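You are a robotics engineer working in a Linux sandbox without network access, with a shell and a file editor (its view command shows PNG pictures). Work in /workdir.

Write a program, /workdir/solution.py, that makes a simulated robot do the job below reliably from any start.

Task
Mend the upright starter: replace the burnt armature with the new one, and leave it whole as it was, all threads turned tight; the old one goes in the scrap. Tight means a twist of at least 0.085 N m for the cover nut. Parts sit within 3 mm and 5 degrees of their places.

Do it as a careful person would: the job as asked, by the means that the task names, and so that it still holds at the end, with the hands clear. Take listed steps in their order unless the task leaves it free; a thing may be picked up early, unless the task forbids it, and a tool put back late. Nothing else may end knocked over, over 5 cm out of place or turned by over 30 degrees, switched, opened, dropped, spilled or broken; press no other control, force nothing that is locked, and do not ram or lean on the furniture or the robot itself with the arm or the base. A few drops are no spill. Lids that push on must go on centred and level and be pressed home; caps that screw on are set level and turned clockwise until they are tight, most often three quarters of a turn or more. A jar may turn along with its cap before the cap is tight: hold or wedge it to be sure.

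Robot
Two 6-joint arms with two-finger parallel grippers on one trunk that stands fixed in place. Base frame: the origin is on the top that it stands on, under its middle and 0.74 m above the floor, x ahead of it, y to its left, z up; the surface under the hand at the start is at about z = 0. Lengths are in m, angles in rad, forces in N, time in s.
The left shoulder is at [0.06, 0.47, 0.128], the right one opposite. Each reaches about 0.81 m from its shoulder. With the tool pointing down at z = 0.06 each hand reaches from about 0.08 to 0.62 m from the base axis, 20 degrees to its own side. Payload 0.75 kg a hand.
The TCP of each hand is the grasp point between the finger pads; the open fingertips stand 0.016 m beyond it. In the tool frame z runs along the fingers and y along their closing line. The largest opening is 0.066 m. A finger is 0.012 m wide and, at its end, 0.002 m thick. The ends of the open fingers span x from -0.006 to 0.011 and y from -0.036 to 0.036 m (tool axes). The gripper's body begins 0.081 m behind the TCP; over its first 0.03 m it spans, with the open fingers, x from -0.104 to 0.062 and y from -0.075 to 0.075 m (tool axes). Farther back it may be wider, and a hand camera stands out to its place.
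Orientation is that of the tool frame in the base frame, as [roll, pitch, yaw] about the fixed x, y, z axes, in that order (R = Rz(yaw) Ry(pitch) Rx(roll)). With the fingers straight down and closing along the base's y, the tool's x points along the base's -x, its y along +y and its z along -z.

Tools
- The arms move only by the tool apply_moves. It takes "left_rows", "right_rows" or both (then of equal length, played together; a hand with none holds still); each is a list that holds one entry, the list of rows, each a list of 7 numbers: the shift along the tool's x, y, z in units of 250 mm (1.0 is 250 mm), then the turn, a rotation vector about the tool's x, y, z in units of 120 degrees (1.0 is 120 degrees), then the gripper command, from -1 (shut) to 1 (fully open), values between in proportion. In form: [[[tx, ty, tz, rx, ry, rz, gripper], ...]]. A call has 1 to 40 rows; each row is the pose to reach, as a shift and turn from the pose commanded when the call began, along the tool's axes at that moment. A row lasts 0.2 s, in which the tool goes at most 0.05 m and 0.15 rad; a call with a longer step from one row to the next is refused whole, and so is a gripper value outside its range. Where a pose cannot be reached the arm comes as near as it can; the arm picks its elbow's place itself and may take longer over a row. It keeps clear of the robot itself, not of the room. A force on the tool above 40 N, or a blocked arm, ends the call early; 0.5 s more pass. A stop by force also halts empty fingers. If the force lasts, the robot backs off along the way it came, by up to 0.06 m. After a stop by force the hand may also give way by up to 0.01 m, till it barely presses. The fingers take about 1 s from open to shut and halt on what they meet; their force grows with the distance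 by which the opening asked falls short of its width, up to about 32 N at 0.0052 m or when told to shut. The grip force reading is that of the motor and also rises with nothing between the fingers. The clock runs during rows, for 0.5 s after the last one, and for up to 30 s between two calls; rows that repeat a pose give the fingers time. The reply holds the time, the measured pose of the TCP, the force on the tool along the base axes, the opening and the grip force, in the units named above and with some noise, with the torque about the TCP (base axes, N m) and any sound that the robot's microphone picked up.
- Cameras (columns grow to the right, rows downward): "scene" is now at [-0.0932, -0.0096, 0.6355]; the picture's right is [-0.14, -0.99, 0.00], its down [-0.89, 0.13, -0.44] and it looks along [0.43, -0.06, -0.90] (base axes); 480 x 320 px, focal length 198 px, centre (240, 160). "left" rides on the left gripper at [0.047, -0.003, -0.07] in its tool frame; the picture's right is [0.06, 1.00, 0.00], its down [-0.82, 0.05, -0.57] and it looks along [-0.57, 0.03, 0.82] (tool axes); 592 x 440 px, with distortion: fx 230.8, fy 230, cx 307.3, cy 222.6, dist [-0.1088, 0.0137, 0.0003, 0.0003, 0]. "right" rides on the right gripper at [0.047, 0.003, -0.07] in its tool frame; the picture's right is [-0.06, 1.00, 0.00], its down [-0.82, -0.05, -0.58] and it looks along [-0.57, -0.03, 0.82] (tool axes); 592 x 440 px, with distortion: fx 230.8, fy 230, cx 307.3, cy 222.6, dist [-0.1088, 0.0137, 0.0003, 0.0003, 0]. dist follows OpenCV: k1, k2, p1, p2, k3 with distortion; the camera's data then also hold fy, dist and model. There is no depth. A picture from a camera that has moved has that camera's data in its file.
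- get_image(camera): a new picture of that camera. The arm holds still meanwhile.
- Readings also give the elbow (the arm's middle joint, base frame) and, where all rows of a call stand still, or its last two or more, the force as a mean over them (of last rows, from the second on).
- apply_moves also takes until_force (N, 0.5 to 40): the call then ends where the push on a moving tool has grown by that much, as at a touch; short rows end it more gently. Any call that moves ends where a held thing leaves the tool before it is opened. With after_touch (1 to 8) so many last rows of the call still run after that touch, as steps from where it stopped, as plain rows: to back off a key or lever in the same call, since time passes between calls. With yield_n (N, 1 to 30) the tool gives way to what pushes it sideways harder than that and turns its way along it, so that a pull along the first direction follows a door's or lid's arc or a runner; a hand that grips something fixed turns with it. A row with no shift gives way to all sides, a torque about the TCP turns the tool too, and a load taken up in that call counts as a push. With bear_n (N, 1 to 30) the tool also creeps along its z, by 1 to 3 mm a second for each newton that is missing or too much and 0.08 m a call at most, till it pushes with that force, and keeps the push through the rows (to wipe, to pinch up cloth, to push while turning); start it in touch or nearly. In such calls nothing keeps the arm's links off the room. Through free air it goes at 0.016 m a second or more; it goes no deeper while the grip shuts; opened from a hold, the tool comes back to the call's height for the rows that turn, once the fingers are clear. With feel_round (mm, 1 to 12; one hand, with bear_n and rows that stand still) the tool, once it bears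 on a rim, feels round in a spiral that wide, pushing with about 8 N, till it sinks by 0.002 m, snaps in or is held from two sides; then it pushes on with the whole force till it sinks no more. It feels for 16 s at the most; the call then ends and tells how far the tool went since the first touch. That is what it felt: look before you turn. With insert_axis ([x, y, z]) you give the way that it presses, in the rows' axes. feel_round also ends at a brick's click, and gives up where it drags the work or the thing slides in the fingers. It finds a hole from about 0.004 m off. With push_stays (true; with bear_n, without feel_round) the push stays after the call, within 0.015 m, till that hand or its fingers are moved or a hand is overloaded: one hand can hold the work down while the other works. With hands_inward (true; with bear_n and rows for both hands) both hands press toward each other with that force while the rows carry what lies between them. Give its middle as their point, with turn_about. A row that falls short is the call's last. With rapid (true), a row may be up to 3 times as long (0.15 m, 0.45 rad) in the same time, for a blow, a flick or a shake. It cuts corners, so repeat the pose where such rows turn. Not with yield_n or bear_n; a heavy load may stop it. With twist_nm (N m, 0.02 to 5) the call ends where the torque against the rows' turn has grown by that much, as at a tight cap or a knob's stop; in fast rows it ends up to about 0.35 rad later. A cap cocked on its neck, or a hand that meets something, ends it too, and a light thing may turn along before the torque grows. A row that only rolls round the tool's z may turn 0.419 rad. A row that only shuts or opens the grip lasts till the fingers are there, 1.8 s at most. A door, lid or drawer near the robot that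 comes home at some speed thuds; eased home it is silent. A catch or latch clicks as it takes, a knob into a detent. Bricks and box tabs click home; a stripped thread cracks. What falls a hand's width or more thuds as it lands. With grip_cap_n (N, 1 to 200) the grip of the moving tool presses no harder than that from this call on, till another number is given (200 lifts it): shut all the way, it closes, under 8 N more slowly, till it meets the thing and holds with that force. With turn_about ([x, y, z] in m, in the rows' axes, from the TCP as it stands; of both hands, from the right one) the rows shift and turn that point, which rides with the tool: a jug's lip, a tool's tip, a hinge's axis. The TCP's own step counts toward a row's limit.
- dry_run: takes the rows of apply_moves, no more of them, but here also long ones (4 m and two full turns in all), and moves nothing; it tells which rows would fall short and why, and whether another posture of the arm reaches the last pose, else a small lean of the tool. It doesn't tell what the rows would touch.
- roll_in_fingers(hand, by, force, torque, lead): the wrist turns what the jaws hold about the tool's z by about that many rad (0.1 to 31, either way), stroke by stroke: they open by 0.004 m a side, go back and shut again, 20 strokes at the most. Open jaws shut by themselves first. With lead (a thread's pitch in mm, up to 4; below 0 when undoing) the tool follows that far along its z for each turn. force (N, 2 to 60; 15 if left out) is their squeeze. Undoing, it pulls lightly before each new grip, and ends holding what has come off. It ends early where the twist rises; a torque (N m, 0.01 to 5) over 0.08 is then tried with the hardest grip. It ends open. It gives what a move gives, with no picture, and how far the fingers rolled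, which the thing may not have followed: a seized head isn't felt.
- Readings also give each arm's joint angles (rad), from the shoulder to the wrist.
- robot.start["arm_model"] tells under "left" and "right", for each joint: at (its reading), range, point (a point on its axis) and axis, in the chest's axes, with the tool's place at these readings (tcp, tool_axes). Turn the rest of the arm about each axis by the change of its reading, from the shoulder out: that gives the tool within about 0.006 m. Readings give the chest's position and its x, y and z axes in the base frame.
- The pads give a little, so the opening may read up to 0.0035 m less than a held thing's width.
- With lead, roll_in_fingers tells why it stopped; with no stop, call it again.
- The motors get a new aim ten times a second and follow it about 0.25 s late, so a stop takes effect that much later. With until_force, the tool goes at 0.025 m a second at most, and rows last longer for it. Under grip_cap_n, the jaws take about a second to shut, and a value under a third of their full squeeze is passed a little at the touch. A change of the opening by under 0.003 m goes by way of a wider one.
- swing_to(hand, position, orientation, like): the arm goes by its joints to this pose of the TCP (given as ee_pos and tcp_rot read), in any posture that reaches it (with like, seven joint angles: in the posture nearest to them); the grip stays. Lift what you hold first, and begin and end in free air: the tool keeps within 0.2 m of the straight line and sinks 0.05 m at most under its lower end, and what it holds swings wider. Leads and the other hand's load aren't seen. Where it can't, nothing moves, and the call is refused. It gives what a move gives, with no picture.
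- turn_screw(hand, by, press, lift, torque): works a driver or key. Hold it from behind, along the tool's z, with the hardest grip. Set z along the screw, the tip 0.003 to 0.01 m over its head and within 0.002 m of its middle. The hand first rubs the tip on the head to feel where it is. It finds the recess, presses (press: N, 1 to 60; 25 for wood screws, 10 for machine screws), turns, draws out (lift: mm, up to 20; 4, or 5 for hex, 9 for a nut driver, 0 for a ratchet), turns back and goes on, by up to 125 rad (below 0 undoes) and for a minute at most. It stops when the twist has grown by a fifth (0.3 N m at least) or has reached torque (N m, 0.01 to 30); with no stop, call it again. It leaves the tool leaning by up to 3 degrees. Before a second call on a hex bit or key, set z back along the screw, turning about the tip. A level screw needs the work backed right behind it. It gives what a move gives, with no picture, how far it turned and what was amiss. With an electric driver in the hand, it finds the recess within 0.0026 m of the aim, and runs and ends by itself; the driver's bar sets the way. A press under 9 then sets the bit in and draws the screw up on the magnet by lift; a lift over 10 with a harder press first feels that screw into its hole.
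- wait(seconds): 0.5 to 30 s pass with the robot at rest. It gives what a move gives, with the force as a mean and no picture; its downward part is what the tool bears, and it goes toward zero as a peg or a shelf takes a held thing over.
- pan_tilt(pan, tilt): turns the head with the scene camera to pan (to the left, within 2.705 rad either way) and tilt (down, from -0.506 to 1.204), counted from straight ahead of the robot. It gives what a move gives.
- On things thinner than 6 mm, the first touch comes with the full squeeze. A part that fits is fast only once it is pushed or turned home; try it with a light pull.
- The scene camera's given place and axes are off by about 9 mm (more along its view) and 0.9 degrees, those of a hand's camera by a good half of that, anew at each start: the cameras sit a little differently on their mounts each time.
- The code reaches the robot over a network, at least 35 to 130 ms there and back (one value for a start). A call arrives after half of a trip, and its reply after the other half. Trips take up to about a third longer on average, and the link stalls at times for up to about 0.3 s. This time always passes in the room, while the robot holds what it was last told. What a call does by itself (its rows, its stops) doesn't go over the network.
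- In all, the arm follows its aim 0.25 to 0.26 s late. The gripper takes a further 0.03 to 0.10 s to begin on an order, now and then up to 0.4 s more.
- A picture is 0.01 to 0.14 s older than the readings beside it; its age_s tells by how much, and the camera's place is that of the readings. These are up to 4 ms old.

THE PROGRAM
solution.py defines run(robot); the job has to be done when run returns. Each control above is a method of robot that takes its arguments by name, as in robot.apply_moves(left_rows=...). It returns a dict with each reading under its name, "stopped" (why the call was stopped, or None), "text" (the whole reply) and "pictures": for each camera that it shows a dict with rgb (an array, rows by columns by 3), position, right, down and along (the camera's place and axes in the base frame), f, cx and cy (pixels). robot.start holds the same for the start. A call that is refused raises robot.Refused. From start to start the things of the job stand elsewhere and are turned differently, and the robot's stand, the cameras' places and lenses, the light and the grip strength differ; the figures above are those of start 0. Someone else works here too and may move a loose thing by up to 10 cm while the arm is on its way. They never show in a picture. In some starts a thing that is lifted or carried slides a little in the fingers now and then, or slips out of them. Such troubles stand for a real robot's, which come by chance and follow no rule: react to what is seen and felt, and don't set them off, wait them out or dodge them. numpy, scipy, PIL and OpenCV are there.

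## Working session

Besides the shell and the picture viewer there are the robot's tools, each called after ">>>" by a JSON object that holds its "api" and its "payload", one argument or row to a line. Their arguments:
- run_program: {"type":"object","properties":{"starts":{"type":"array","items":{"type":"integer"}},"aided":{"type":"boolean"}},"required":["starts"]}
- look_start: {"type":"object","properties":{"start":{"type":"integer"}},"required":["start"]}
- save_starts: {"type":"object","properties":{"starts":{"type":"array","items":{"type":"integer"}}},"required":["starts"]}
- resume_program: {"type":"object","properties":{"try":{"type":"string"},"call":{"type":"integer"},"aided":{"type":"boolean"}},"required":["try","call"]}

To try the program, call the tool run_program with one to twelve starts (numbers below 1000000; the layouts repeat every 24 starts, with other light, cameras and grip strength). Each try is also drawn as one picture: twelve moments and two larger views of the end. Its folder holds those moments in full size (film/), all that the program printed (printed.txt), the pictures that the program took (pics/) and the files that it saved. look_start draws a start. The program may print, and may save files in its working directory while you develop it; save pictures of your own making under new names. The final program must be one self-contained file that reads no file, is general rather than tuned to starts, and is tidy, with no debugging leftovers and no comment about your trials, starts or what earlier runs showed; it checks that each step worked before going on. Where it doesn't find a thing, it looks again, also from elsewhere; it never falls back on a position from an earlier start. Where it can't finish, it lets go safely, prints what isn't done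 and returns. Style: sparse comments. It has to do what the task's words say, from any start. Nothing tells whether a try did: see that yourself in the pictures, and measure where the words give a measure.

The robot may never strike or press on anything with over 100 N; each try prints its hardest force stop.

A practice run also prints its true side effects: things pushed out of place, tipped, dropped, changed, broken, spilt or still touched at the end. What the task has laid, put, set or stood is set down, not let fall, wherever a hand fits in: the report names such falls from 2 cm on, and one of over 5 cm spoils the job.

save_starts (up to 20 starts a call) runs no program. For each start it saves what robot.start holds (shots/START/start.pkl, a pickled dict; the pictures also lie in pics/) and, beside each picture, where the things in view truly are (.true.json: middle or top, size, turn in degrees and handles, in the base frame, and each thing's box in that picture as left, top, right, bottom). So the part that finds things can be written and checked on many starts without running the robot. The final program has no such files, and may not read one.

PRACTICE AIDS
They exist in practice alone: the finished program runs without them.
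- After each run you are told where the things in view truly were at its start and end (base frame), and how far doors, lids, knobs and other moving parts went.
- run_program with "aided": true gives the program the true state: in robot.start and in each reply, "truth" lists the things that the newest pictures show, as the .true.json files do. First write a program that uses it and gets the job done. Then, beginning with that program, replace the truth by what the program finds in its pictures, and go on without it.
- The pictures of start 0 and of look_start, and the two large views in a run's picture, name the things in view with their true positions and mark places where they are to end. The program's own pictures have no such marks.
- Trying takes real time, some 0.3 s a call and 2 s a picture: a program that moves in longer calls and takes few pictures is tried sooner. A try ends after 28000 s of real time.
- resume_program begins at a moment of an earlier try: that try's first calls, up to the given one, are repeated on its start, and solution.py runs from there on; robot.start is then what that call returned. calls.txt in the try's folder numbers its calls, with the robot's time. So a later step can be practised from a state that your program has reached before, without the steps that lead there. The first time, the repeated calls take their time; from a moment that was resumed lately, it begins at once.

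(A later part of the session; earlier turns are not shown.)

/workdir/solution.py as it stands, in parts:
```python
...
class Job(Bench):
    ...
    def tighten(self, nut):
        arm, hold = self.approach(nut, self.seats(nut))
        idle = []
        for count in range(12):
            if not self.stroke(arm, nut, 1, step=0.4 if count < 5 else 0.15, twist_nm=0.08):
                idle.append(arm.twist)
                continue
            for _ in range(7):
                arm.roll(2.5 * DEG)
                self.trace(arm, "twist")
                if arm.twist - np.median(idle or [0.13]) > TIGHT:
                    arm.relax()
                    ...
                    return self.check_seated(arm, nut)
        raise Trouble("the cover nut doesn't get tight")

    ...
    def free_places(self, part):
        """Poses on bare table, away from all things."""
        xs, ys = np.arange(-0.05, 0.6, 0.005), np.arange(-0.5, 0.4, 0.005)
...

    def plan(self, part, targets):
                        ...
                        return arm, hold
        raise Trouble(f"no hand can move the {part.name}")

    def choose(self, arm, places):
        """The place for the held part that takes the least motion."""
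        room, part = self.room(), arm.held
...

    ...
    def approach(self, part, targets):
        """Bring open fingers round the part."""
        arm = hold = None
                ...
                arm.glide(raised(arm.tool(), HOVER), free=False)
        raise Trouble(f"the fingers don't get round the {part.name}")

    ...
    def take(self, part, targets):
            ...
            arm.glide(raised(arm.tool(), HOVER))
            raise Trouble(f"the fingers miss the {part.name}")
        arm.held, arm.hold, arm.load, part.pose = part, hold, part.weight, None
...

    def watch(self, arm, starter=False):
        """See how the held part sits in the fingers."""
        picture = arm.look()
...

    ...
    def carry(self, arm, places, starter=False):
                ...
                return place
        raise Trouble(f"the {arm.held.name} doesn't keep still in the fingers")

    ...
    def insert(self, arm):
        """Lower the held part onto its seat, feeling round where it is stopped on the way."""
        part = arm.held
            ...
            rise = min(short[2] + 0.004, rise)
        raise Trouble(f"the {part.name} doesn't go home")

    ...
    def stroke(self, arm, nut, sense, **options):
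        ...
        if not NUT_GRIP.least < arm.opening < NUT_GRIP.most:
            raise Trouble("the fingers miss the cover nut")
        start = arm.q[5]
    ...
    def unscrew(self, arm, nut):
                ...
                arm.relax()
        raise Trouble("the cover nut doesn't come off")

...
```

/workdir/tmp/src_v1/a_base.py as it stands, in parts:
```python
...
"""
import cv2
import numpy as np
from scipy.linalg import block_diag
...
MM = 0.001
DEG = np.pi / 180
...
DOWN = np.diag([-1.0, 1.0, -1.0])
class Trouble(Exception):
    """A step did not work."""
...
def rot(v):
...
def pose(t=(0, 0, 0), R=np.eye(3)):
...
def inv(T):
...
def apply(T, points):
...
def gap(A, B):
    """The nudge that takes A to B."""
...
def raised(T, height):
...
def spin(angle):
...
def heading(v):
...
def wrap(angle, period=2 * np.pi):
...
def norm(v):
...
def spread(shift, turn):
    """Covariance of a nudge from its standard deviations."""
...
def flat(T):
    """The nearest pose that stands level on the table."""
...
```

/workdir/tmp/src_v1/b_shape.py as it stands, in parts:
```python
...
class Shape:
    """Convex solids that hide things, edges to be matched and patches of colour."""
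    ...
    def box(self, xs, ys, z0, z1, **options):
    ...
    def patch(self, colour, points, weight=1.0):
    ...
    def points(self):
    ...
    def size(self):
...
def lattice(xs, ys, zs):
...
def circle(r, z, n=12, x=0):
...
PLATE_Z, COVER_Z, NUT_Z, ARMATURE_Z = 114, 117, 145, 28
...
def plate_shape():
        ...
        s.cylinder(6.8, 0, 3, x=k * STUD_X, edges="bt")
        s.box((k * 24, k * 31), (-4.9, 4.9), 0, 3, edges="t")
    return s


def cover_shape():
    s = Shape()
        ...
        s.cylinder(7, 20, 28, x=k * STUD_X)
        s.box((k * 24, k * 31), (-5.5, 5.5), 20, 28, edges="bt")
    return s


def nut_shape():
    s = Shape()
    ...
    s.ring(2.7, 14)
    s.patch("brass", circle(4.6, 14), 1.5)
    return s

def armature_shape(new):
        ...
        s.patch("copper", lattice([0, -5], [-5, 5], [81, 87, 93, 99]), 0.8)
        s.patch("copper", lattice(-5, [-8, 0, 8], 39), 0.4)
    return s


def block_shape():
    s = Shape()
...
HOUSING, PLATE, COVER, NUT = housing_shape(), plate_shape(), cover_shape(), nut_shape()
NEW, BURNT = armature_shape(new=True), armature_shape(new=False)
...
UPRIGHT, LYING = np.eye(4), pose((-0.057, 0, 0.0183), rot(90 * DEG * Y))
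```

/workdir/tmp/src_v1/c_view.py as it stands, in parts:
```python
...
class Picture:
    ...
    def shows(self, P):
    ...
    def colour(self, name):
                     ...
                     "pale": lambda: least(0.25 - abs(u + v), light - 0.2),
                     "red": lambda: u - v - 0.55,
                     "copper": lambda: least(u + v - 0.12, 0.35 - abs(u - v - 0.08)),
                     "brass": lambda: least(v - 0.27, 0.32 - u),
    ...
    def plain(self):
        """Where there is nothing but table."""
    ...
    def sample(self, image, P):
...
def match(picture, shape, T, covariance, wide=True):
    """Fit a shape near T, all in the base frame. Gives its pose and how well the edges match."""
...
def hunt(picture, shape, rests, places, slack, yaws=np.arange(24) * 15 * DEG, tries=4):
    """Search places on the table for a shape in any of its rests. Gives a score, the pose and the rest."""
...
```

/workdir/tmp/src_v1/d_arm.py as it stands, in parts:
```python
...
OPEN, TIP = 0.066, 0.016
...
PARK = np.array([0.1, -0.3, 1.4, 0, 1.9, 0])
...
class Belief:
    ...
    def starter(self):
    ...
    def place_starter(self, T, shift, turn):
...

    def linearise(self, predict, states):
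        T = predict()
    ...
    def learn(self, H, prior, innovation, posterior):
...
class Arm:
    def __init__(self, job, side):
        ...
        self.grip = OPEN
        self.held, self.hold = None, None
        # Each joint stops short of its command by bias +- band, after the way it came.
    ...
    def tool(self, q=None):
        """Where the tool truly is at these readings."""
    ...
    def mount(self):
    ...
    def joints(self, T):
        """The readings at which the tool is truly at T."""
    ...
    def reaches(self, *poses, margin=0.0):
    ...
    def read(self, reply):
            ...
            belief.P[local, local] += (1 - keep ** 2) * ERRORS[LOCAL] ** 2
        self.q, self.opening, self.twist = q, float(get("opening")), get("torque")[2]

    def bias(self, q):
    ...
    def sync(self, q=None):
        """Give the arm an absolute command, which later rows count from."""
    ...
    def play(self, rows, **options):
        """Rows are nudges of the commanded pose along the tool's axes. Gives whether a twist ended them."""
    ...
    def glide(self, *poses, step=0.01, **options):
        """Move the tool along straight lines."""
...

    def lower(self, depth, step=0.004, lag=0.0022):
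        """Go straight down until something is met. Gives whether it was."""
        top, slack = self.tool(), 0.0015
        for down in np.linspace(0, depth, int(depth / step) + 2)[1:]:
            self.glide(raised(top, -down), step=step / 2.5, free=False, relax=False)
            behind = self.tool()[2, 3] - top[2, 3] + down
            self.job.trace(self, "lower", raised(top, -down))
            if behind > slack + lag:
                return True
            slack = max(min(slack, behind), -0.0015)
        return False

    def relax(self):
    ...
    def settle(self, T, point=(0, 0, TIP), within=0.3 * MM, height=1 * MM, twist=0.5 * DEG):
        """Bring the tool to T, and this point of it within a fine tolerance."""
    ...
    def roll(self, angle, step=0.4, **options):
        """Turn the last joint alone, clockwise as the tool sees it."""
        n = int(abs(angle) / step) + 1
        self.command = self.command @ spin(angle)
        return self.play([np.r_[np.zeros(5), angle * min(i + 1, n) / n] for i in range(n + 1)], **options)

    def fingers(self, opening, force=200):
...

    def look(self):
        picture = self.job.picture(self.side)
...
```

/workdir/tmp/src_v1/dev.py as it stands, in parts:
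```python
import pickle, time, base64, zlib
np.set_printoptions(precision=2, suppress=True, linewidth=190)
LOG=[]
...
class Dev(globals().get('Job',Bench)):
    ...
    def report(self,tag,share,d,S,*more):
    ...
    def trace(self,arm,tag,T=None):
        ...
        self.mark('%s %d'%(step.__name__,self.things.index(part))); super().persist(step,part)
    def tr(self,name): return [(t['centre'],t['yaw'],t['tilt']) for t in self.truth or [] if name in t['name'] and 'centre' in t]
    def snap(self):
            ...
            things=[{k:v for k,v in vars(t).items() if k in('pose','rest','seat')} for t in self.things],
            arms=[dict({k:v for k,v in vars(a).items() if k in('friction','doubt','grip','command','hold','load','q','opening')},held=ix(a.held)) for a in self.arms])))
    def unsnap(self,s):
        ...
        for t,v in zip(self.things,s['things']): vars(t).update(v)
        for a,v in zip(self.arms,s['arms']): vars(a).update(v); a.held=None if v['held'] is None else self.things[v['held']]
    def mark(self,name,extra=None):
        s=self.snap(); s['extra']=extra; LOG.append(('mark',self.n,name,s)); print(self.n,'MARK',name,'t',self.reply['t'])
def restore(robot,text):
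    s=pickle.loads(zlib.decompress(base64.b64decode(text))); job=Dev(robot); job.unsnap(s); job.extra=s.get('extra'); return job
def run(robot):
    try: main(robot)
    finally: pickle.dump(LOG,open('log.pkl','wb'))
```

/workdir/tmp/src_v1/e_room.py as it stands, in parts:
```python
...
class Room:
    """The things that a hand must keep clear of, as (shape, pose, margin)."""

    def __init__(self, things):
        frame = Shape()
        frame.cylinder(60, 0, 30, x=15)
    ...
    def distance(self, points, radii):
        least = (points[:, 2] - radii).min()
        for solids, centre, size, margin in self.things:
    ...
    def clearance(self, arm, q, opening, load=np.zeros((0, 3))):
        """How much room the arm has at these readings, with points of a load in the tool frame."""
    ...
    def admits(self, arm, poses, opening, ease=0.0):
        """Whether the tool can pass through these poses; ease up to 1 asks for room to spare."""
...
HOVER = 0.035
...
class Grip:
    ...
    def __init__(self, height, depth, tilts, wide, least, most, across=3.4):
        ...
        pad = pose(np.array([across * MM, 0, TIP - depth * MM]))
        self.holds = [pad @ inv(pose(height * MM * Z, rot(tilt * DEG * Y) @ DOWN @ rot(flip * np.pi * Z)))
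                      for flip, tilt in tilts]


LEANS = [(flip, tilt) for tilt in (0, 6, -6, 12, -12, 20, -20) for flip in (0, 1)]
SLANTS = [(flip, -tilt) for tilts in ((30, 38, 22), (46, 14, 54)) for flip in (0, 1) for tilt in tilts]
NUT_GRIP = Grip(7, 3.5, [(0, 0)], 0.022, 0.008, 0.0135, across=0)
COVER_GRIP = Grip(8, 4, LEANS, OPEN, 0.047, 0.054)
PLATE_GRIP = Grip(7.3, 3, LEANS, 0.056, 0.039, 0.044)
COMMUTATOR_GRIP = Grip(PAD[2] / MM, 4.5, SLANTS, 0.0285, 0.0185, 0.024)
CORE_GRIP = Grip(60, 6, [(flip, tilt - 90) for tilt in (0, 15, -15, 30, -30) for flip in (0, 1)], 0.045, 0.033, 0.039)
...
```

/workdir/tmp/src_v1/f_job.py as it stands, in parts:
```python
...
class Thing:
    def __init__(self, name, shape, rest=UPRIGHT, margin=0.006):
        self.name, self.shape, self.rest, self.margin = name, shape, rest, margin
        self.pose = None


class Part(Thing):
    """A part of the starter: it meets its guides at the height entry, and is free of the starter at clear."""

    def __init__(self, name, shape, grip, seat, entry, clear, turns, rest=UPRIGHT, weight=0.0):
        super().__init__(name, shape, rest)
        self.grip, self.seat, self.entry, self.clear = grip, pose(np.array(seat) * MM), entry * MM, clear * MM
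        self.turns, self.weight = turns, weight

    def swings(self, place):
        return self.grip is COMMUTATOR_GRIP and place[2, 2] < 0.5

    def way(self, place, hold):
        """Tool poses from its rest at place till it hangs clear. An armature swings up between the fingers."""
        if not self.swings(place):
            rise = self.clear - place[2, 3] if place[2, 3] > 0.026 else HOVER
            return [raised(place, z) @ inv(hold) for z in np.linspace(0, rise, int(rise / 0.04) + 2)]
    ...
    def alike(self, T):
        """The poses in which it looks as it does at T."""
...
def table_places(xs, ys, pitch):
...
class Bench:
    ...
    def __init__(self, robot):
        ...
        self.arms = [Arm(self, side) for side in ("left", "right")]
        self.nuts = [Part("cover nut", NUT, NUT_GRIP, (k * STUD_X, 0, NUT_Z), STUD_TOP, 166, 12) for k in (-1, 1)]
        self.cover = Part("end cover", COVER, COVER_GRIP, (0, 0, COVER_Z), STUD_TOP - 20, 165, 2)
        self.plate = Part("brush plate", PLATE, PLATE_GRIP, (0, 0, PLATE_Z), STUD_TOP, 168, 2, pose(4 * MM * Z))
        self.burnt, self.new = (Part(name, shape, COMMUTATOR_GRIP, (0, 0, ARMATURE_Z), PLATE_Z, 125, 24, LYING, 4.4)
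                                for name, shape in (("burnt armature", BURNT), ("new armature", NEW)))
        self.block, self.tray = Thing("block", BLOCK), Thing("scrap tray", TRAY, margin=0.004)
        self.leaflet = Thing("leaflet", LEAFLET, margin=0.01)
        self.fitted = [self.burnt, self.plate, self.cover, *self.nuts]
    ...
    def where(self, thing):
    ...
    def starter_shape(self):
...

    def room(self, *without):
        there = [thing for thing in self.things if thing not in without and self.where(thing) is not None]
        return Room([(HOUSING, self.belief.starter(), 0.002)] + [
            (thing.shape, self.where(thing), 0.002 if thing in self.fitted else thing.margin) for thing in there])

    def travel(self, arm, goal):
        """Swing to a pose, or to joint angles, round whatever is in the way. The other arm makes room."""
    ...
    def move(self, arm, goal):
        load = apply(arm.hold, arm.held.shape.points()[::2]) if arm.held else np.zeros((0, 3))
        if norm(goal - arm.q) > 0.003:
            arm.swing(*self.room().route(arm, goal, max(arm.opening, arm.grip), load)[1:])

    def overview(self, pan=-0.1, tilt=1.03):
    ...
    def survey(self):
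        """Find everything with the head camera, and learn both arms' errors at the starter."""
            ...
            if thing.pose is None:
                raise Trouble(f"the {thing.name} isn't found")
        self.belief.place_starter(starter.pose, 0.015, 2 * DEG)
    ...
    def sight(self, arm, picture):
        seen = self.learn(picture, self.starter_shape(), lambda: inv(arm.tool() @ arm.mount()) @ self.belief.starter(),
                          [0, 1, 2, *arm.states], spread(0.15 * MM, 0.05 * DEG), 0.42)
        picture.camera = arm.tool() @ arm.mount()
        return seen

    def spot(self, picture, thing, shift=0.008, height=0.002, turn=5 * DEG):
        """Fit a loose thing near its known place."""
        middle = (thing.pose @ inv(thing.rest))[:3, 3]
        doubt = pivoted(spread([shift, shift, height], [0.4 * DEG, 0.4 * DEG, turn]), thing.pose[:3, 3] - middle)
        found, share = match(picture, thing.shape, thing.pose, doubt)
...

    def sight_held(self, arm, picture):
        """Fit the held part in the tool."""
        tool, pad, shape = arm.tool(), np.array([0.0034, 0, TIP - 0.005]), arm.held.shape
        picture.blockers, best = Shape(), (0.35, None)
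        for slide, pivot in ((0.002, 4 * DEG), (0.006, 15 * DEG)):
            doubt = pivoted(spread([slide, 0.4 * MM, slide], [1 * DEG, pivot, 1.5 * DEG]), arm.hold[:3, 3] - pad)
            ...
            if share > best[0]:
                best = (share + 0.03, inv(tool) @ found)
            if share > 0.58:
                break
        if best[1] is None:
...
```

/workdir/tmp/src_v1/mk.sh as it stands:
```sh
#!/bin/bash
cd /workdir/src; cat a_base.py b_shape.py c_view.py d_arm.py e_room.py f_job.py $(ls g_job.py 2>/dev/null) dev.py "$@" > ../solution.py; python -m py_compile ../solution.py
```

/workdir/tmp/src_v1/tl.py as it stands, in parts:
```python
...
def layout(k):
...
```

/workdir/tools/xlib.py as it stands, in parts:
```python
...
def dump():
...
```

```bash
cd /workdir/src; python - <<'E'
def sub(f,*pairs):
    s=open(f).read()
    for a,b in pairs:
        assert s.count(a)==1,(f,a,s.count(a)); s=s.replace(a,b)
    open(f,'w').write(s)
sub('b_shape.py',
('''        s.box((k * 24, k * 31), (-4.9, 4.9), 0, 3, edges="t")
''','''        s.box((k * 24, k * 31), (-4.9, 4.9), 0, 3, edges="t")
    s.patch("maroon", lattice([-18, 18], [-11, 0, 11], 1.5), 1)
    s.patch("maroon", lattice([-28, 28, -35, 35], 0, 1.5), 0.7)
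    s.patch("maroon", lattice([-26, 0, 26], [-33, 33], 1.5), -1)
'''),
('''        s.box((k * 24, k * 31), (-5.5, 5.5), 20, 28, edges="bt")
''','''        s.box((k * 24, k * 31), (-5.5, 5.5), 20, 28, edges="bt")
    s.patch("grey", circle(18, 20, 10), 0.6)
    s.patch("grey", lattice([-29, 29, -38, 38], 0, 24), 0.6)
    s.patch("grey", lattice([-30, 0, 30], [-38, 38], 20), -0.6)
'''),
('''    s.patch("brass", circle(4.6, 14), 1.5)
''','''    s.patch("brass", np.vstack([circle(4.2, 13, 8), circle(3.5, 5, 4)]), 1.5)
    s.patch("brass", circle(14, 7, 8), -1)
'''),
('''        s.patch("copper", lattice(-5, [-8, 0, 8], 39), 0.4)
''','''        s.patch("copper", lattice(-5, [-8, 0, 8], 39), 0.4)
    else:
        s.patch("dark", lattice([0, -7], [-9, 9], [42, 52, 62, 72]), 0.5)
        s.patch("dark", lattice(0, [-4, 4], [82, 90, 98]), 0.5)
'''))
sub('c_view.py',
('''                     "red": lambda: u - v - 0.55,
''','''                     "dark": lambda: least(0.37 - abs(u + v + 0.47), -0.15 - light),
                     "red": lambda: u - v - 0.55,
                     "maroon": lambda: least(u - v - 0.22, 0.8 - u + v),
'''))
sub('d_arm.py',
('''    def lower(self, depth, step=0.004, lag=0.0022):
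        """Go straight down until something is met. Gives whether it was."""
        top, slack = self.tool(), 0.0015
        for down in np.linspace(0, depth, int(depth / step) + 2)[1:]:
            self.glide(raised(top, -down), step=step / 2.5, free=False, relax=False)
            behind = self.tool()[2, 3] - top[2, 3] + down
            self.job.trace(self, "lower", raised(top, -down))
            if behind > slack + lag:
                return True
            slack = max(min(slack, behind), -0.0015)
        return False
''','''    def lower(self, depth, step=0.004, lag=0.0065):
        """Go straight down until the tool stalls, or trails by lag. Gives whether it did."""
        top, slack = self.tool(), 0.0015
        for down in np.linspace(0, depth, int(depth / step) + 2)[1:]:
            before = self.tool()[2, 3]
            self.glide(raised(top, -down), step=step / 2.5, free=False, relax=False)
            behind = self.tool()[2, 3] - top[2, 3] + down
            self.job.trace(self, "lower", raised(top, -down))
            if behind - slack > (0.0022 if before - self.tool()[2, 3] < 0.001 else lag):
                return True
            slack = max(min(slack, behind), -0.0015)
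        return False
'''),
('''        n = int(abs(angle) / step) + 1
        self.command = self.command @ spin(angle)
        return self.play([np.r_[np.zeros(5), angle * min(i + 1, n) / n] for i in range(n + 1)], **options)
''','''        calls = int(abs(angle) / step / 38) + 1
        angle /= calls
        n = int(abs(angle) / step) + 1
        for _ in range(calls):
            self.command = self.command @ spin(angle)
            if self.play([np.r_[np.zeros(5), angle * min(i + 1, n) / n] for i in range(n + 1)], **options):
                return True
        return False

    def rolled(self):
        return self.sign * self.q[5]
'''),
('''    def linearise(''','''    def doubt_starter(self, shift, turn):
        self.P[:3, :3] += np.diag([shift, shift, turn]) ** 2

    def linearise('''),
('''        self.q, self.opening, self.twist = q, float(get("opening")), get("torque")[2]
''','''        self.q, self.opening = q, float(get("opening"))
        self.twist = get("torque")[2]
'''))
sub('e_room.py',
("    def __init__(self, things):\n","    def __init__(self, things, floor):\n        self.floor = floor\n"),
("least = (points[:, 2] - radii).min()","least = (points[:, 2] - radii).min() - self.floor"))
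sub('f_job.py',
('''    """A part of the starter: it meets its guides at the height entry, and is free of the starter at clear."""

    def __init__(self, name, shape, grip, seat, entry, clear, turns, rest=UPRIGHT, weight=0.0):
        super().__init__(name, shape, rest)
        self.grip, self.seat, self.entry, self.clear = grip, pose(np.array(seat) * MM), entry * MM, clear * MM
        self.turns, self.weight = turns, weight

    def swings(self, place):
        return self.grip is COMMUTATOR_GRIP and place[2, 2] < 0.5

    def way(self, place, hold):
        """Tool poses from its rest at place till it hangs clear. An armature swings up between the fingers."""
        if not self.swings(place):
''','''    """A part of the starter: it meets its guides at the height entry, and is free of the starter at clear."""

    def __init__(self, name, shape, grips, seat, entry, clear, turns, rest=UPRIGHT, weight=0.0):
        super().__init__(name, shape, rest)
        self.seat, self.entry, self.clear = pose(np.array(seat) * MM), entry * MM, clear * MM
        self.grips, self.turns, self.weight = grips, turns, weight

    def way(self, place, grip, hold):
        """Tool poses from its rest at place till it hangs clear. An armature swings up between the fingers."""
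        if not grip.swings(place):
'''),
("rise = self.clear - place[2, 3] if place[2, 3] > 0.026 else HOVER","rise = self.clear - place[2, 3] if place[2, 2] > 0.9 and place[2, 3] > 0.026 else HOVER"),
("NUT, NUT_GRIP,","NUT, [NUT_GRIP],"),("COVER, COVER_GRIP,","COVER, [COVER_GRIP],"),("PLATE, PLATE_GRIP,","PLATE, [PLATE_GRIP],"),
('''        self.burnt, self.new = (Part(name, shape, COMMUTATOR_GRIP, (0, 0, ARMATURE_Z), PLATE_Z, 125, 24, LYING, 4.4)
                                for name, shape in (("burnt armature", BURNT), ("new armature", NEW)))
''','''        self.burnt, self.new = (
            Part(name, shape, [CORE_GRIP, COMMUTATOR_GRIP], (0, 0, ARMATURE_Z), PLATE_Z, 125, 24, LYING, 4.4)
            for name, shape in (("burnt armature", BURNT), ("new armature", NEW)))
'''),
('''    def room(self, *without):
        there = [thing for thing in self.things if thing not in without and self.where(thing) is not None]
        return Room([(HOUSING, self.belief.starter(), 0.002)] + [
            (thing.shape, self.where(thing), 0.002 if thing in self.fitted else thing.margin) for thing in there])
''','''    def room(self, without=None):
        """All obstacles but this one, which tells how high the table is there."""
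        there = [thing for thing in self.things if thing is not without and self.where(thing) is not None]
        floor = without.foot()[2, 3] if without and without.pose is not None else 0
        return Room([(HOUSING, self.belief.starter(), 0.002)] + [
            (thing.shape, self.where(thing), 0.002 if thing in self.fitted else thing.margin) for thing in there],
            min(floor, 0))
'''),
('''        self.pose = None


class Part''','''        self.rests, self.pose = [rest], None

    def foot(self):
        return self.pose @ inv(self.rest)


class Part'''),
("middle = (thing.pose @ inv(thing.rest))[:3, 3]","middle = thing.foot()[:3, 3]"),
('''        seen = self.learn(picture, self.starter_shape(), lambda: inv(arm.tool() @ arm.mount()) @ self.belief.starter(),
                          [0, 1, 2, *arm.states], spread(0.15 * MM, 0.05 * DEG), 0.42)
        picture.camera = arm.tool() @ arm.mount()
        return seen
''','''        for shift, turn in ((0.15 * MM, 0.07 * DEG), (5 * MM, 3 * DEG)):
            self.belief.doubt_starter(shift, turn)
            if self.learn(picture, self.starter_shape(), lambda: inv(arm.tool() @ arm.mount()) @ self.belief.starter(),
                          [0, 1, 2, *arm.states], spread(0.15 * MM, 0.05 * DEG), 0.42):
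                picture.camera = arm.tool() @ arm.mount()
                return True
        return False

    def obscure(self, picture, *shapes):
        """Let these shapes of the starter hide what is behind them."""
        picture.blockers = Shape(*((shape, inv(picture.camera) @ self.belief.starter()) for shape in shapes))
'''),
('''    def sight_held(self, arm, picture):
        """Fit the held part in the tool."""''','''    def sight_held(self, arm, picture, guided):
        """Fit the held part in the tool. On its guides it can't have turned far."""'''),
('''        picture.blockers, best = Shape(), (0.35, None)
        for slide, pivot in ((0.002, 4 * DEG), (0.006, 15 * DEG)):''','''        self.obscure(picture, self.starter_shape())
        best = (0.35, None)
        for slide, pivot in [(0.002, 3 * DEG)] + [(0.006, 15 * DEG)] * (not guided):'''),
("            if share > 0.58:\n","            if share > 0.55:\n"),
("best = (share + 0.03,","best = (share + 0.05,"),
)
sub('e_room.py',
('''        self.holds = [pad''','''        self.holds = [pad'''),
('''                      for flip, tilt in tilts]
''','''                      for flip, tilt in tilts]

    def swings(self, place):
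        return self is COMMUTATOR_GRIP and place[2, 2] < 0.5
'''))
sub('d_arm.py',("self.held, self.hold = None, None","self.held = self.style = self.hold = None"))
E
cat > g_job.py <<'E'
# ---------------------------------------------------------------- handling

LIGHT_GRIP = 10
LOOKOUTS = lattice([0.12, 0.28, 0.44], [-0.33, -0.11, 0.11, 0.33], 0)
PROBES = np.array([(0, 0), (0, 0), (1, 0), (-1, 0), (0, 1), (0, -1), (1.4, 1.4), (-1.4, -1.4), (1.4, -1.4), (-1.4, 1.4)])


class Hands(Bench):
    """Finding, taking and placing parts."""

    def holder(self, part):
        return next((arm for arm in self.arms if arm.held is part), None)

    def seats(self, part):
        return part.alike(self.belief.starter() @ part.seat)

    def free_places(self, part):
        """Poses on bare table, away from all things."""
        xs, ys = np.arange(-0.05, 0.6, 0.005), np.arange(-0.5, 0.4, 0.005)
        grid = lattice(xs, ys, 0)
        seen = apply(inv(self.bare.camera), grid)
        bare = (self.bare.sample(self.bare.plain(), seen) > 0.5) & self.bare.shows(seen)
        bare = cv2.medianBlur(np.uint8(bare).reshape(len(ys), len(xs)), 3)
        free = 0.005 * cv2.distanceTransform(np.pad(bare, 1), cv2.DIST_L2, 5)[1:-1, 1:-1].ravel() + 0.005
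        coarse = (grid[:, 0] > 0.03) & (abs(grid[:, 1]) < 0.3) & (np.round(grid[:, :2] / 0.005) % 4 == 0).all(1)
        grid, free = grid[coarse], free[coarse]
        things = [(HOUSING, self.belief.starter())] + [
            (thing.shape, thing.pose) for thing in self.things if thing.pose is not None and thing is not part]
        for shape, T in things:
            free = np.minimum(free, norm(grid[:, None, :2] - apply(T, shape.points())[:, :2]).min(1))
        need = min(0.05 if part in self.nuts else 0.075 if part.weight else 0.065, np.sort(free)[-40])
        return [pose(p) @ spin(a) @ part.rests[0] for p in grid[free >= need] for a in np.arange(12) * 30 * DEG]

    def ways(self, part, sources, targets, eases=(1, 0.4, 0)):
        """Arms, grips and holds that take a part from one of the sources to one of the targets, best first."""
        room = self.room(part)
        arms = sorted(self.arms, key=lambda arm: norm(arm.shoulder - self.where(part)[:3, 3]))
        for ease in eases:
            for grip in part.grips:
                for hold, arm in product(grip.holds, arms):
                    fits = lambda place: room.admits(arm, part.way(place, grip, hold), grip.wide, ease)
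                    some = lambda places: filter(fits, places[::len(places) // 150 * 2 + 1])
                    if next(some(sources), None) is not None and next(some(targets), None) is not None:
                        yield from ((arm, grip, hold, source) for source in some(sources))

    def plan(self, part, targets):
        here = self.where(part)
        outward = here[:3, 3] - min((arm.shoulder for arm in self.arms), key=lambda at: norm(at - here[:3, 3]))
        return next(self.ways(part, sorted(part.alike(here), key=lambda T: -T[:3, 0] @ outward), targets), None)

    def choose(self, arm, places):
        """The place for the held part that takes the least motion."""
        room, way = self.room(), lambda place: arm.held.way(place, arm.style, arm.hold)
        effort = lambda place: norm((arm.joints(way(place)[-1]) - arm.q) * [1, 1, 0.6, 0.4, 0.4, 0.15])
        for ease, place in product((1, 0.4, 0, -0.5), sorted(places, key=effort)):
            if room.admits(arm, way(place), arm.style.wide, ease):
                return place
        raise Trouble(f"the {arm.held.name} can't be put in place as it is held")

    # Finding

    def find(self, arm, thing):
        picture = arm.look()
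        if thing in self.fitted:
            if not self.sight(arm, picture):
                self.find_starter()
        elif not self.spot(picture, thing):
            self.search(thing)

    def find_starter(self):
        for arm in self.arms:
            self.move(arm, PARK)
        x, y = self.belief.starter()[:2, 3]
        places = table_places((x - 0.13, x + 0.13), (y - 0.13, y + 0.13), 0.008)
        score, T, _ = hunt(self.overview(), self.starter_shape(), [UPRIGHT], places, 0.003)
        if score < 0.3:
            raise Trouble("the starter isn't found")
        turn = wrap(heading(T[:3, 0]) - heading(self.belief.starter()[:3, 0]), np.pi)
        self.belief.place_starter(pose(T[:3, 3], self.belief.starter()[:3, :3]) @ spin(turn), 0.006, 2 * DEG)

    def look_over(self, place):
        """A hand camera's picture of the table round this place."""
        room = self.room()
        arms = sorted(self.arms, key=lambda arm: (bool(arm.held), norm(arm.shoulder - place)))
        for lean, height, arm in product((0, 0.3, -0.3, 0.6), (0.17, 0.22, 0.27), arms):
            R = rot(heading(place - arm.shoulder) * Z) @ rot(-lean * Y) @ DOWN
            T = pose(place - R @ [0.02, 0, height], R)
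            if arm.reaches(T, margin=0.06) and room.clearance(arm, arm.joints(T), OPEN, arm.burden()) > 0.02:
                if not arm.held:
                    arm.grip = OPEN
                self.travel(arm, T)
                return arm.look()

    def search(self, thing):
        """Look for a loose thing, first round where it was and then all over the table."""
        last, thing.pose = thing.foot()[:3, 3] * [1, 1, 0], None
        best = (0.38, None, None)
        for place in [last, *sorted(LOOKOUTS, key=lambda place: norm(place - last))]:
            picture = self.look_over(place)
            if picture:
                places = self.grounded(place + table_places((-0.15, 0.15), (-0.15, 0.15), thing.shape.size() / 25 + 0.003), thing)
                found = hunt(picture, thing.shape, thing.rests, places, 0.003)
                self.report("search " + thing.name, found[0], gap(pose(last), found[1]), np.eye(6))
                best = max(best, found, key=lambda option: option[0])
            if best[0] > 0.55:
                break
        if best[1] is None:
            thing.pose = pose(last) @ thing.rest
            raise Trouble(f"the {thing.name} isn't found")
        thing.rest = best[2]
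        foot = best[1] @ inv(thing.rest)
        thing.pose = raised(flat(foot), foot[2, 3]) @ thing.rest

    def grounded(self, places, thing):
        """Places raised onto what is there, without those that other parts take up."""
        for T, half, height in ((self.belief.starter(), (75, 58), 10.5), (self.tray.pose, (76, 51), 4)):
            if T is not None and isinstance(thing, Part):
                places[(abs(apply(inv(T), places)[:, :2]) < np.array(half) * MM).all(1), 2] = height * MM
        for other in self.things:
            if isinstance(other, Part) and other.pose is not None:
                places = places[norm(places - other.foot()[:3, 3] * [1, 1, 0]) > 0.014]
        return places

    # Taking

    def approach(self, part, targets):
        """Bring open fingers round the part."""
        arm = grip = hold = None
        for _ in range(6):
            if not arm or not self.room(part).admits(arm, part.way(self.where(part), grip, hold), grip.wide):
                plan = self.plan(part, targets)
                if plan is None:
                    raise Trouble(f"no hand can move the {part.name}")
                arm, grip, hold, source = plan
                if part in self.fitted:
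                    part.seat = inv(self.belief.starter()) @ source
                else:
                    part.pose = source
            arm.grip, before = grip.wide, self.where(part)
            self.travel(arm, raised(part.way(before, grip, hold)[0], min(HOVER, part.clear - before[2, 3])))
            over = arm.q
            self.find(arm, part)
            if norm(gap(before, self.where(part)) * [1, 1, 1, 0.03, 0.03, 0.03]) < 0.0035 and norm(arm.q - over) < 0.02:
                T = part.way(self.where(part), grip, hold)[0]
                arm.glide(raised(T, 0.01), T, step=0.005)
                arm.settle(T, within=0.7 * MM)
                self.trace(arm, "round " + part.name, T)
                if norm(gap(T, arm.tool())[:3]) < 0.003:
                    return arm, grip, hold
                arm.glide(raised(arm.tool(), HOVER), free=False)
        raise Trouble(f"the fingers don't get round the {part.name}")

    def take(self, part, targets):
        arm, grip, hold = self.approach(part, targets)
        place = self.where(part)
        arm.fingers(0, LIGHT_GRIP if grip.swings(place) else 200)
        self.possess(arm, part, grip, hold)
        path = part.way(place, grip, hold)[1:]
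        if grip.swings(place):
            arm.glide(*path[:-1], step=0.005, free=False)
            arm.fingers(0)
            path = path[-1:]
        arm.glide(*path, step=0.005, free=False)
        self.trace(arm, "lifted", path[-1])
        self.watch(arm)

    def possess(self, arm, part, grip, hold):
        self.trace(arm, "pinched")
        if not grip.holding(arm.opening):
            raise Trouble(f"the fingers miss the {part.name}")
        arm.held, arm.style, arm.hold, arm.load, part.pose = part, grip, hold, part.weight, None
        if part in self.fitted:
            self.fitted.remove(part)

    def watch(self, arm, guided=False):
        """See how the held part sits in the fingers."""
        if not arm.style.holding(arm.opening):
            raise Trouble(f"the {arm.held.name} has slipped")
        picture = arm.look()
        self.sight_held(arm, picture, guided)
        return picture

    # Placing

    def carry(self, arm, places, above=0.0):
        """Bring the held part over one of these places. Gives that place and a picture from there."""
        for _ in range(4):
            place, hold = self.choose(arm, places), arm.hold
            self.travel(arm, raised(arm.held.way(place, arm.style, hold)[-1], above))
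            picture = self.watch(arm)
            if norm(gap(hold, arm.hold)[3:]) < 4 * DEG:
                return place, picture
        raise Trouble(f"the {arm.held.name} doesn't keep still in the fingers")

    def put_down(self, arm, place):
        part = arm.held
        path = part.way(place, arm.style, arm.hold)[::-1]
        arm.glide(*path[:-1], raised(path[-1], 0.007), step=0.006, free=False)
        arm.hold = inv(path[-1]) @ place
        arm.lower(0.017, step=0.003, lag=0.003 if arm.style.swings(place) else 0.005)
        self.release(arm)
        part.rest = part.rests[0]
        part.pose = raised(flat(part.foot()), min(part.foot()[2, 3], 0.008)) @ part.rest
        self.find(arm, part)

    def release(self, arm):
        part, arm.load = arm.held, 0.0
        arm.relax()
        part.pose = arm.tool() @ arm.hold
        arm.fingers(arm.style.wide)
        arm.held = None
        arm.glide(raised(arm.tool(), min(HOVER, part.clear - part.pose[2, 3])), step=0.006)

    def insert(self, arm):
        """Lower the held part onto its seat, feeling round where it is stopped on the way."""
        part = arm.held
        place, picture = self.carry(arm, self.seats(part))
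        part.seat = inv(self.belief.starter()) @ place
        if not self.sight(arm, picture):
            self.find_starter()
            raise Trouble("the starter isn't where it was")
        rise = top = part.entry - part.seat[2, 3] + 0.003
        for probe in PROBES * (2 * MM if part.weight else 0.8 * MM):
            aim = lambda: pose(np.r_[probe, rise]) @ self.belief.starter() @ part.seat @ inv(arm.hold)
            arm.glide(aim(), step=0.005)
            self.sight(arm, self.watch(arm, guided=rise < top))
            arm.settle(aim(), point=arm.hold[:3, 3])
            self.trace(arm, "aimed", aim())
            arm.lower(rise + 0.008, step=0.0045)
            self.watch(arm, guided=True)
            short = gap(self.belief.starter() @ part.seat, arm.tool() @ arm.hold)
            self.report("short", 0, short, np.eye(6))
            if short[2] < (0.004 if part.weight else 0.002):
                self.release(arm)
                self.fitted.append(part)
                part.pose = None
                return self.check_seated(arm, part)
            rise = min(short[2] + 0.004, top)
        raise Trouble(f"the {part.name} doesn't go home")

    def check_seated(self, arm, part, picture=None):
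        picture = picture or arm.look()
        self.sight(arm, picture)
        self.obscure(picture, HOUSING)
        seat = self.where(part)
        doubt = spread([0.8 * MM, 0.8 * MM, 2.5 * MM], [2 * DEG, 2 * DEG, 1.5 * DEG])
        found, share = match(picture, part.shape, seat, doubt)
        self.report("seated " + part.name, share, gap(seat, found), doubt)

    def recover(self):
        """After trouble: see what the hands still hold, and draw them up."""
        for arm in self.arms:
            if norm(arm.q - PARK) < 0.2 and not arm.held:
                continue
            arm.sync()
            part, rise = arm.held, HOVER
            if part:
                arm.fingers(0)
                at = arm.tool() @ arm.hold
                if arm.opening < 0.6 * arm.style.least:
                    arm.held, arm.load, part.rest = None, 0.0, part.rests[0]
                    part.pose = pose(at[:3, 3] * [1, 1, 0]) @ part.rest
                elif norm(gap(self.belief.starter(), at)[:2]) < 0.05:
                    rise = part.clear - at[2, 3]
            elif arm.grip == 0:
                arm.fingers(min(arm.opening + 0.012, OPEN))
            if rise > 0 and arm.reaches(raised(arm.tool(), rise)):
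                arm.glide(raised(arm.tool(), rise), step=0.005, free=False)
            if part and not arm.held:
                self.search(part)


# ---------------------------------------------------------------- the job

PITCH, THREAD = 0.8 * MM, 5 * MM
FLAT = 60 * DEG
TWISTS = (0.14, 0.12, 0.1)


class Job(Hands):
    def mend(self):
        self.survey()
        first, second = self.nuts
        for step, part in ((self.set_aside, first), (self.set_aside, second), (self.set_aside, self.cover),
                           (self.set_aside, self.plate), (self.scrap, self.burnt), (self.install, self.new),
                           (self.install, self.plate), (self.install, self.cover),
                           (self.run_down, first), (self.run_down, second),
                           (self.tighten, second), (self.tighten, first), (self.tighten, second)):
            self.persist(step, part)

    def persist(self, step, part):
        for attempt in range(6):
            try:
                if attempt:
                    self.recover()
                return step(part)
            except (Trouble, self.robot.Refused) as error:
                trouble = error
                self.complain(error)
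        raise trouble

    def set_aside(self, part, places=None):
        places = places or self.free_places(part)
        if part in self.fitted and part in self.nuts:
            self.unscrew(part, places)
        elif not self.holder(part) and (part in self.fitted or part.weight):
            self.take(part, places)
        if self.holder(part):
            self.put_down(self.holder(part), self.carry(self.holder(part), places)[0])

    def scrap(self, part):
        places = lambda: [raised(flat(self.tray.pose), 4 * MM) @ spin(a * DEG) @ LYING for a in (0, 180, 12, -12, 168, 192)]
        scrapped = lambda: part.pose is not None and (abs(apply(inv(self.tray.pose), part.foot()[:3, 3]))
                                                      < [0.05, 0.038, 0.012]).all()
        if not self.holder(part) and not scrapped():
            self.take(part, places())
        arm = self.holder(part)
        while arm and arm.held:
            place, picture = self.carry(arm, places(), above=0.03)
            before = self.tray.pose
            if not self.spot(picture, self.tray):
                self.search(self.tray)
            elif norm(gap(before, self.tray.pose)[:2]) < 0.008:
                self.put_down(arm, place)
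        if not scrapped():
            raise Trouble("the burnt armature isn't in the scrap tray")

    def install(self, part):
        if part in self.fitted:
            return
        if self.holder(part):
            self.set_aside(part)
        if not self.plan(part, self.seats(part)):
            ways = self.ways(part, self.free_places(part), self.seats(part), eases=(0.5,))
            self.set_aside(part, [way[-1] for way in islice(ways, 60)])
        self.take(part, self.seats(part))
        self.insert(self.holder(part))

    # Nuts

    def grip_nut(self, arm, nut, start):
        """Grip a nut by its flats, with the wrist rolled to about start."""
        hold = NUT_GRIP.holds[0]
        back = FLAT * np.trunc((start - arm.rolled()) / FLAT + 0.1 * np.sign(start))
        for turn in (back, -np.sign(start) * FLAT / 3, -np.sign(start) * FLAT / 3):
            if arm.grip != NUT_GRIP.wide:
                arm.fingers(NUT_GRIP.wide)
            if turn:
                arm.roll(turn)
            T = pose(self.where(nut)[:3, 3]) @ spin(heading((arm.tool() @ hold)[:3, 0])) @ inv(hold)
            arm.settle(T, within=0.8 * MM, height=0.8 * MM, twist=2 * DEG)
            arm.fingers(0)
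            if arm.opening < 0.0108:
                break
        if not NUT_GRIP.holding(arm.opening):
            raise Trouble("the fingers miss the cover nut")

    def turn_nut(self, arm, nut, angle, **options):
        """Turn the gripped nut clockwise. Gives whether the twist rose."""
        start = arm.rolled()
        stopped = arm.roll(angle, **options)
        height = nut.seat[2, 3] - PITCH * (arm.rolled() - start) / (2 * np.pi)
        nut.seat[2, 3] = np.clip(height, NUT_Z * MM, NUT_Z * MM + THREAD)
        self.trace(arm, "turned %.0f" % ((arm.rolled() - start) / DEG))
        return stopped

    def leave_nut(self, arm, nut):
        arm.relax()
        arm.fingers(NUT_GRIP.wide)
        arm.glide(raised(arm.tool(), 0.025))
        self.check_seated(arm, nut)

    def unscrew(self, nut, places):
        """Undo a nut till a light pull lifts it, and take it off."""
        arm, grip, hold = self.approach(nut, places)
        for _ in range(14):
            self.grip_nut(arm, nut, 160 * DEG)
            self.turn_nut(arm, nut, -FLAT * np.trunc((arm.rolled() + 165 * DEG) / FLAT))
            if nut.seat[2, 3] > NUT_Z * MM + THREAD - 1e-5:
                T = raised(arm.tool(), 0.0045)
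                arm.glide(T, step=0.002, free=False, relax=False)
                self.trace(arm, "pulled", T)
                if T[2, 3] - arm.tool()[2, 3] < 0.0022:
                    self.possess(arm, nut, grip, hold)
                    arm.glide(raised(arm.tool(), nut.clear - (arm.tool() @ hold)[2, 3]), step=0.005, free=False)
                    return self.watch(arm)
                arm.relax()
        raise Trouble("the cover nut doesn't come off")

    def run_down(self, nut):
        """Put a nut on and turn it till it almost bears: tightened alone, it would tip the cover."""
        self.install(nut)
        arm, *_ = self.approach(nut, self.seats(nut))
        left = lambda: (nut.seat[2, 3] - NUT_Z * MM - 0.3 * MM) / PITCH * 2 * np.pi
        while left() > 20 * DEG:
            self.grip_nut(arm, nut, -160 * DEG)
            if self.turn_nut(arm, nut, min(left(), 160 * DEG - arm.rolled()), twist_nm=0.06):
                break
        self.leave_nut(arm, nut)

    def tighten(self, nut):
        arm, *_ = self.approach(nut, self.seats(nut))
        for twist in TWISTS:
            for _ in range(8):
                self.grip_nut(arm, nut, -160 * DEG)
                if self.turn_nut(arm, nut, 100 * DEG - arm.rolled(), step=0.08, twist_nm=0.06):
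                    break
            else:
                break
            arm.roll(-3 * DEG)
            arm.relax()
            if self.turn_nut(arm, nut, 50 * DEG, step=0.03, twist_nm=twist):
                nut.seat[2, 3] = NUT_Z * MM
                return self.leave_nut(arm, nut)
        raise Trouble("the cover nut doesn't get tight")


E
python - <<'E'
def sub(f,*pairs):
    s=open(f).read()
    for a,b in pairs:
        assert s.count(a)==1,(f,a,s.count(a)); s=s.replace(a,b)
    open(f,'w').write(s)
sub('a_base.py',("import cv2\n","from itertools import islice, product\n\nimport cv2\n"))
sub('e_room.py',('''    def swings(self, place):''','''    def holding(self, opening):
        return self.least < opening < self.most

    def swings(self, place):'''))
sub('d_arm.py',('''    def look(self):''','''    def burden(self):
        """Points of the held part, in the tool frame."""
        return apply(self.hold, self.held.shape.points()[::2]) if self.held else np.zeros((0, 3))

    def look(self):'''))
sub('f_job.py',('''        load = apply(arm.hold, arm.held.shape.points()[::2]) if arm.held else np.zeros((0, 3))
''',''),("max(arm.opening, arm.grip), load)","max(arm.opening, arm.grip), arm.burden())"),
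("def spot(self, picture, thing, shift=0.008, height=0.002, turn=5 * DEG):","def spot(self, picture, thing):"),
("spread([shift, shift, height], [0.4 * DEG, 0.4 * DEG, turn])","spread([0.008, 0.008, 0.002], [0.4 * DEG, 0.4 * DEG, 5 * DEG])"))
sub('dev.py',("held=ix(a.held))","held=ix(a.held),style=GR.index(a.style))"),
("a.held=None if v['held'] is None else self.things[v['held']]","a.held=None if v['held'] is None else self.things[v['held']]; a.style=GR[v.get('style',0)]"),
("LOG=[]\n","LOG=[]\nGR=[None,NUT_GRIP,COVER_GRIP,PLATE_GRIP,COMMUTATOR_GRIP,CORE_GRIP]\n"),
("    def tr(self,name)","    def complain(self,e): print(self.n,'TROUBLE',e)\n    def tr(self,name)"),
("s=self.snap(); s['extra']=extra;","s=self.snap(); s['extra']=extra; s['bare']=self.bare and zlib.compress(pickle.dumps((np.packbits(self.bare.plain()>0),self.bare.camera,self.bare.f,self.bare.centre)));"),
("job.extra=s.get('extra'); return job","""job.extra=s.get('extra')
    if s.get('bare'):
        m,c,f,ce=pickle.loads(zlib.decompress(s['bare'])); b=job.bare=Picture(dict(rgb=np.zeros((320,480,3),np.uint8),f=f[0],cx=ce[0],cy=ce[1],position=c[:3,3],right=c[:3,0],down=c[:3,1],along=c[:3,2])); b.plain=lambda:np.float32(np.unpackbits(m).reshape(320,480))
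    return job"""),
("s=pickle.loads(zlib.decompress(base64.b64decode(text))); job=Dev(robot); job.unsnap(s); ","s=pickle.loads(zlib.decompress(base64.b64decode(text))); job=Dev(robot); job.unsnap(s); "),
("np.set_printoptions(","""import builtins,re
OUT=[]
def print(*a,loud=False):
    t=re.sub(' +',' ',' '.join(map(str,a))).replace('[ ','[').replace(' ]',']'); OUT.append(t)
    if loud or LOUD or 'TROUBLE' in t or 'heard' in t: builtins.print(t)
LOUD=True
np.set_printoptions("""),
("    finally: pickle.dump(LOG,open('log.pkl','wb'))","    finally: pickle.dump(LOG,open('log.pkl','wb')); open('out.txt','w').write('\\n'.join(OUT)+'\\n')"))
E
cat > e8.py <<'E'
def main(robot):
    global LOUD; LOUD=False
    job=Dev(robot)
    try: job.mend(); print('DONE',loud=True)
    except Trouble as e: print('FAILED',e,loud=True)
    except Exception:
        import traceback; print('CRASH',traceback.format_exc()[-700:],loud=True); return
    for arm in job.arms: job.move(arm,PARK)
    job.mark('end'); job.overview()
E
./mk.sh e8.py; cat > t15.py <<'E'
from tl import *
import time
for k in range(24):
    job=layout(k); job.fitted=[]; t0=time.time(); p=job.plan(job.new,job.seats(job.new))
    print(k,p and (p[0].side,GR.index(p[1]),[i for i,h in enumerate(p[1].holds) if h is p[2]]),'%.1f'%(time.time()-t0))
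E
python t15.py | tr '\n' ';'
```

```text
0 ('left', 4, [5]) 0.7;1 ('right', 4, [7]) 1.0;2 ('right', 4, [5]) 1.9;3 ('left', 4, [7]) 0.9;4 ('left', 4, [5]) 1.3;5 ('right', 4, [5]) 1.2;6 None 0.4;7 ('left', 4, [5]) 1.2;8 ('left', 4, [5]) 1.8;9 ('left', 4, [5]) 1.0;10 ('right', 4, [5]) 1.0;11 ('left', 4, [4]) 1.6;12 ('right', 4, [5]) 1.0;13 ('right', 4, [1]) 1.5;14 ('right', 4, [5]) 1.0;15 ('left', 4, [5]) 1.4;16 ('right', 4, [5]) 1.2;17 ('right', 4, [8]) 0.8;18 ('right', 4, [0]) 2.1;19 ('left', 4, [5]) 0.9;20 ('right', 4, [3]) 0.5;21 ('right', 4, [4]) 1.3;22 ('left', 4, [5]) 1.3;23 ('right', 4, [0]) 1.3;
```

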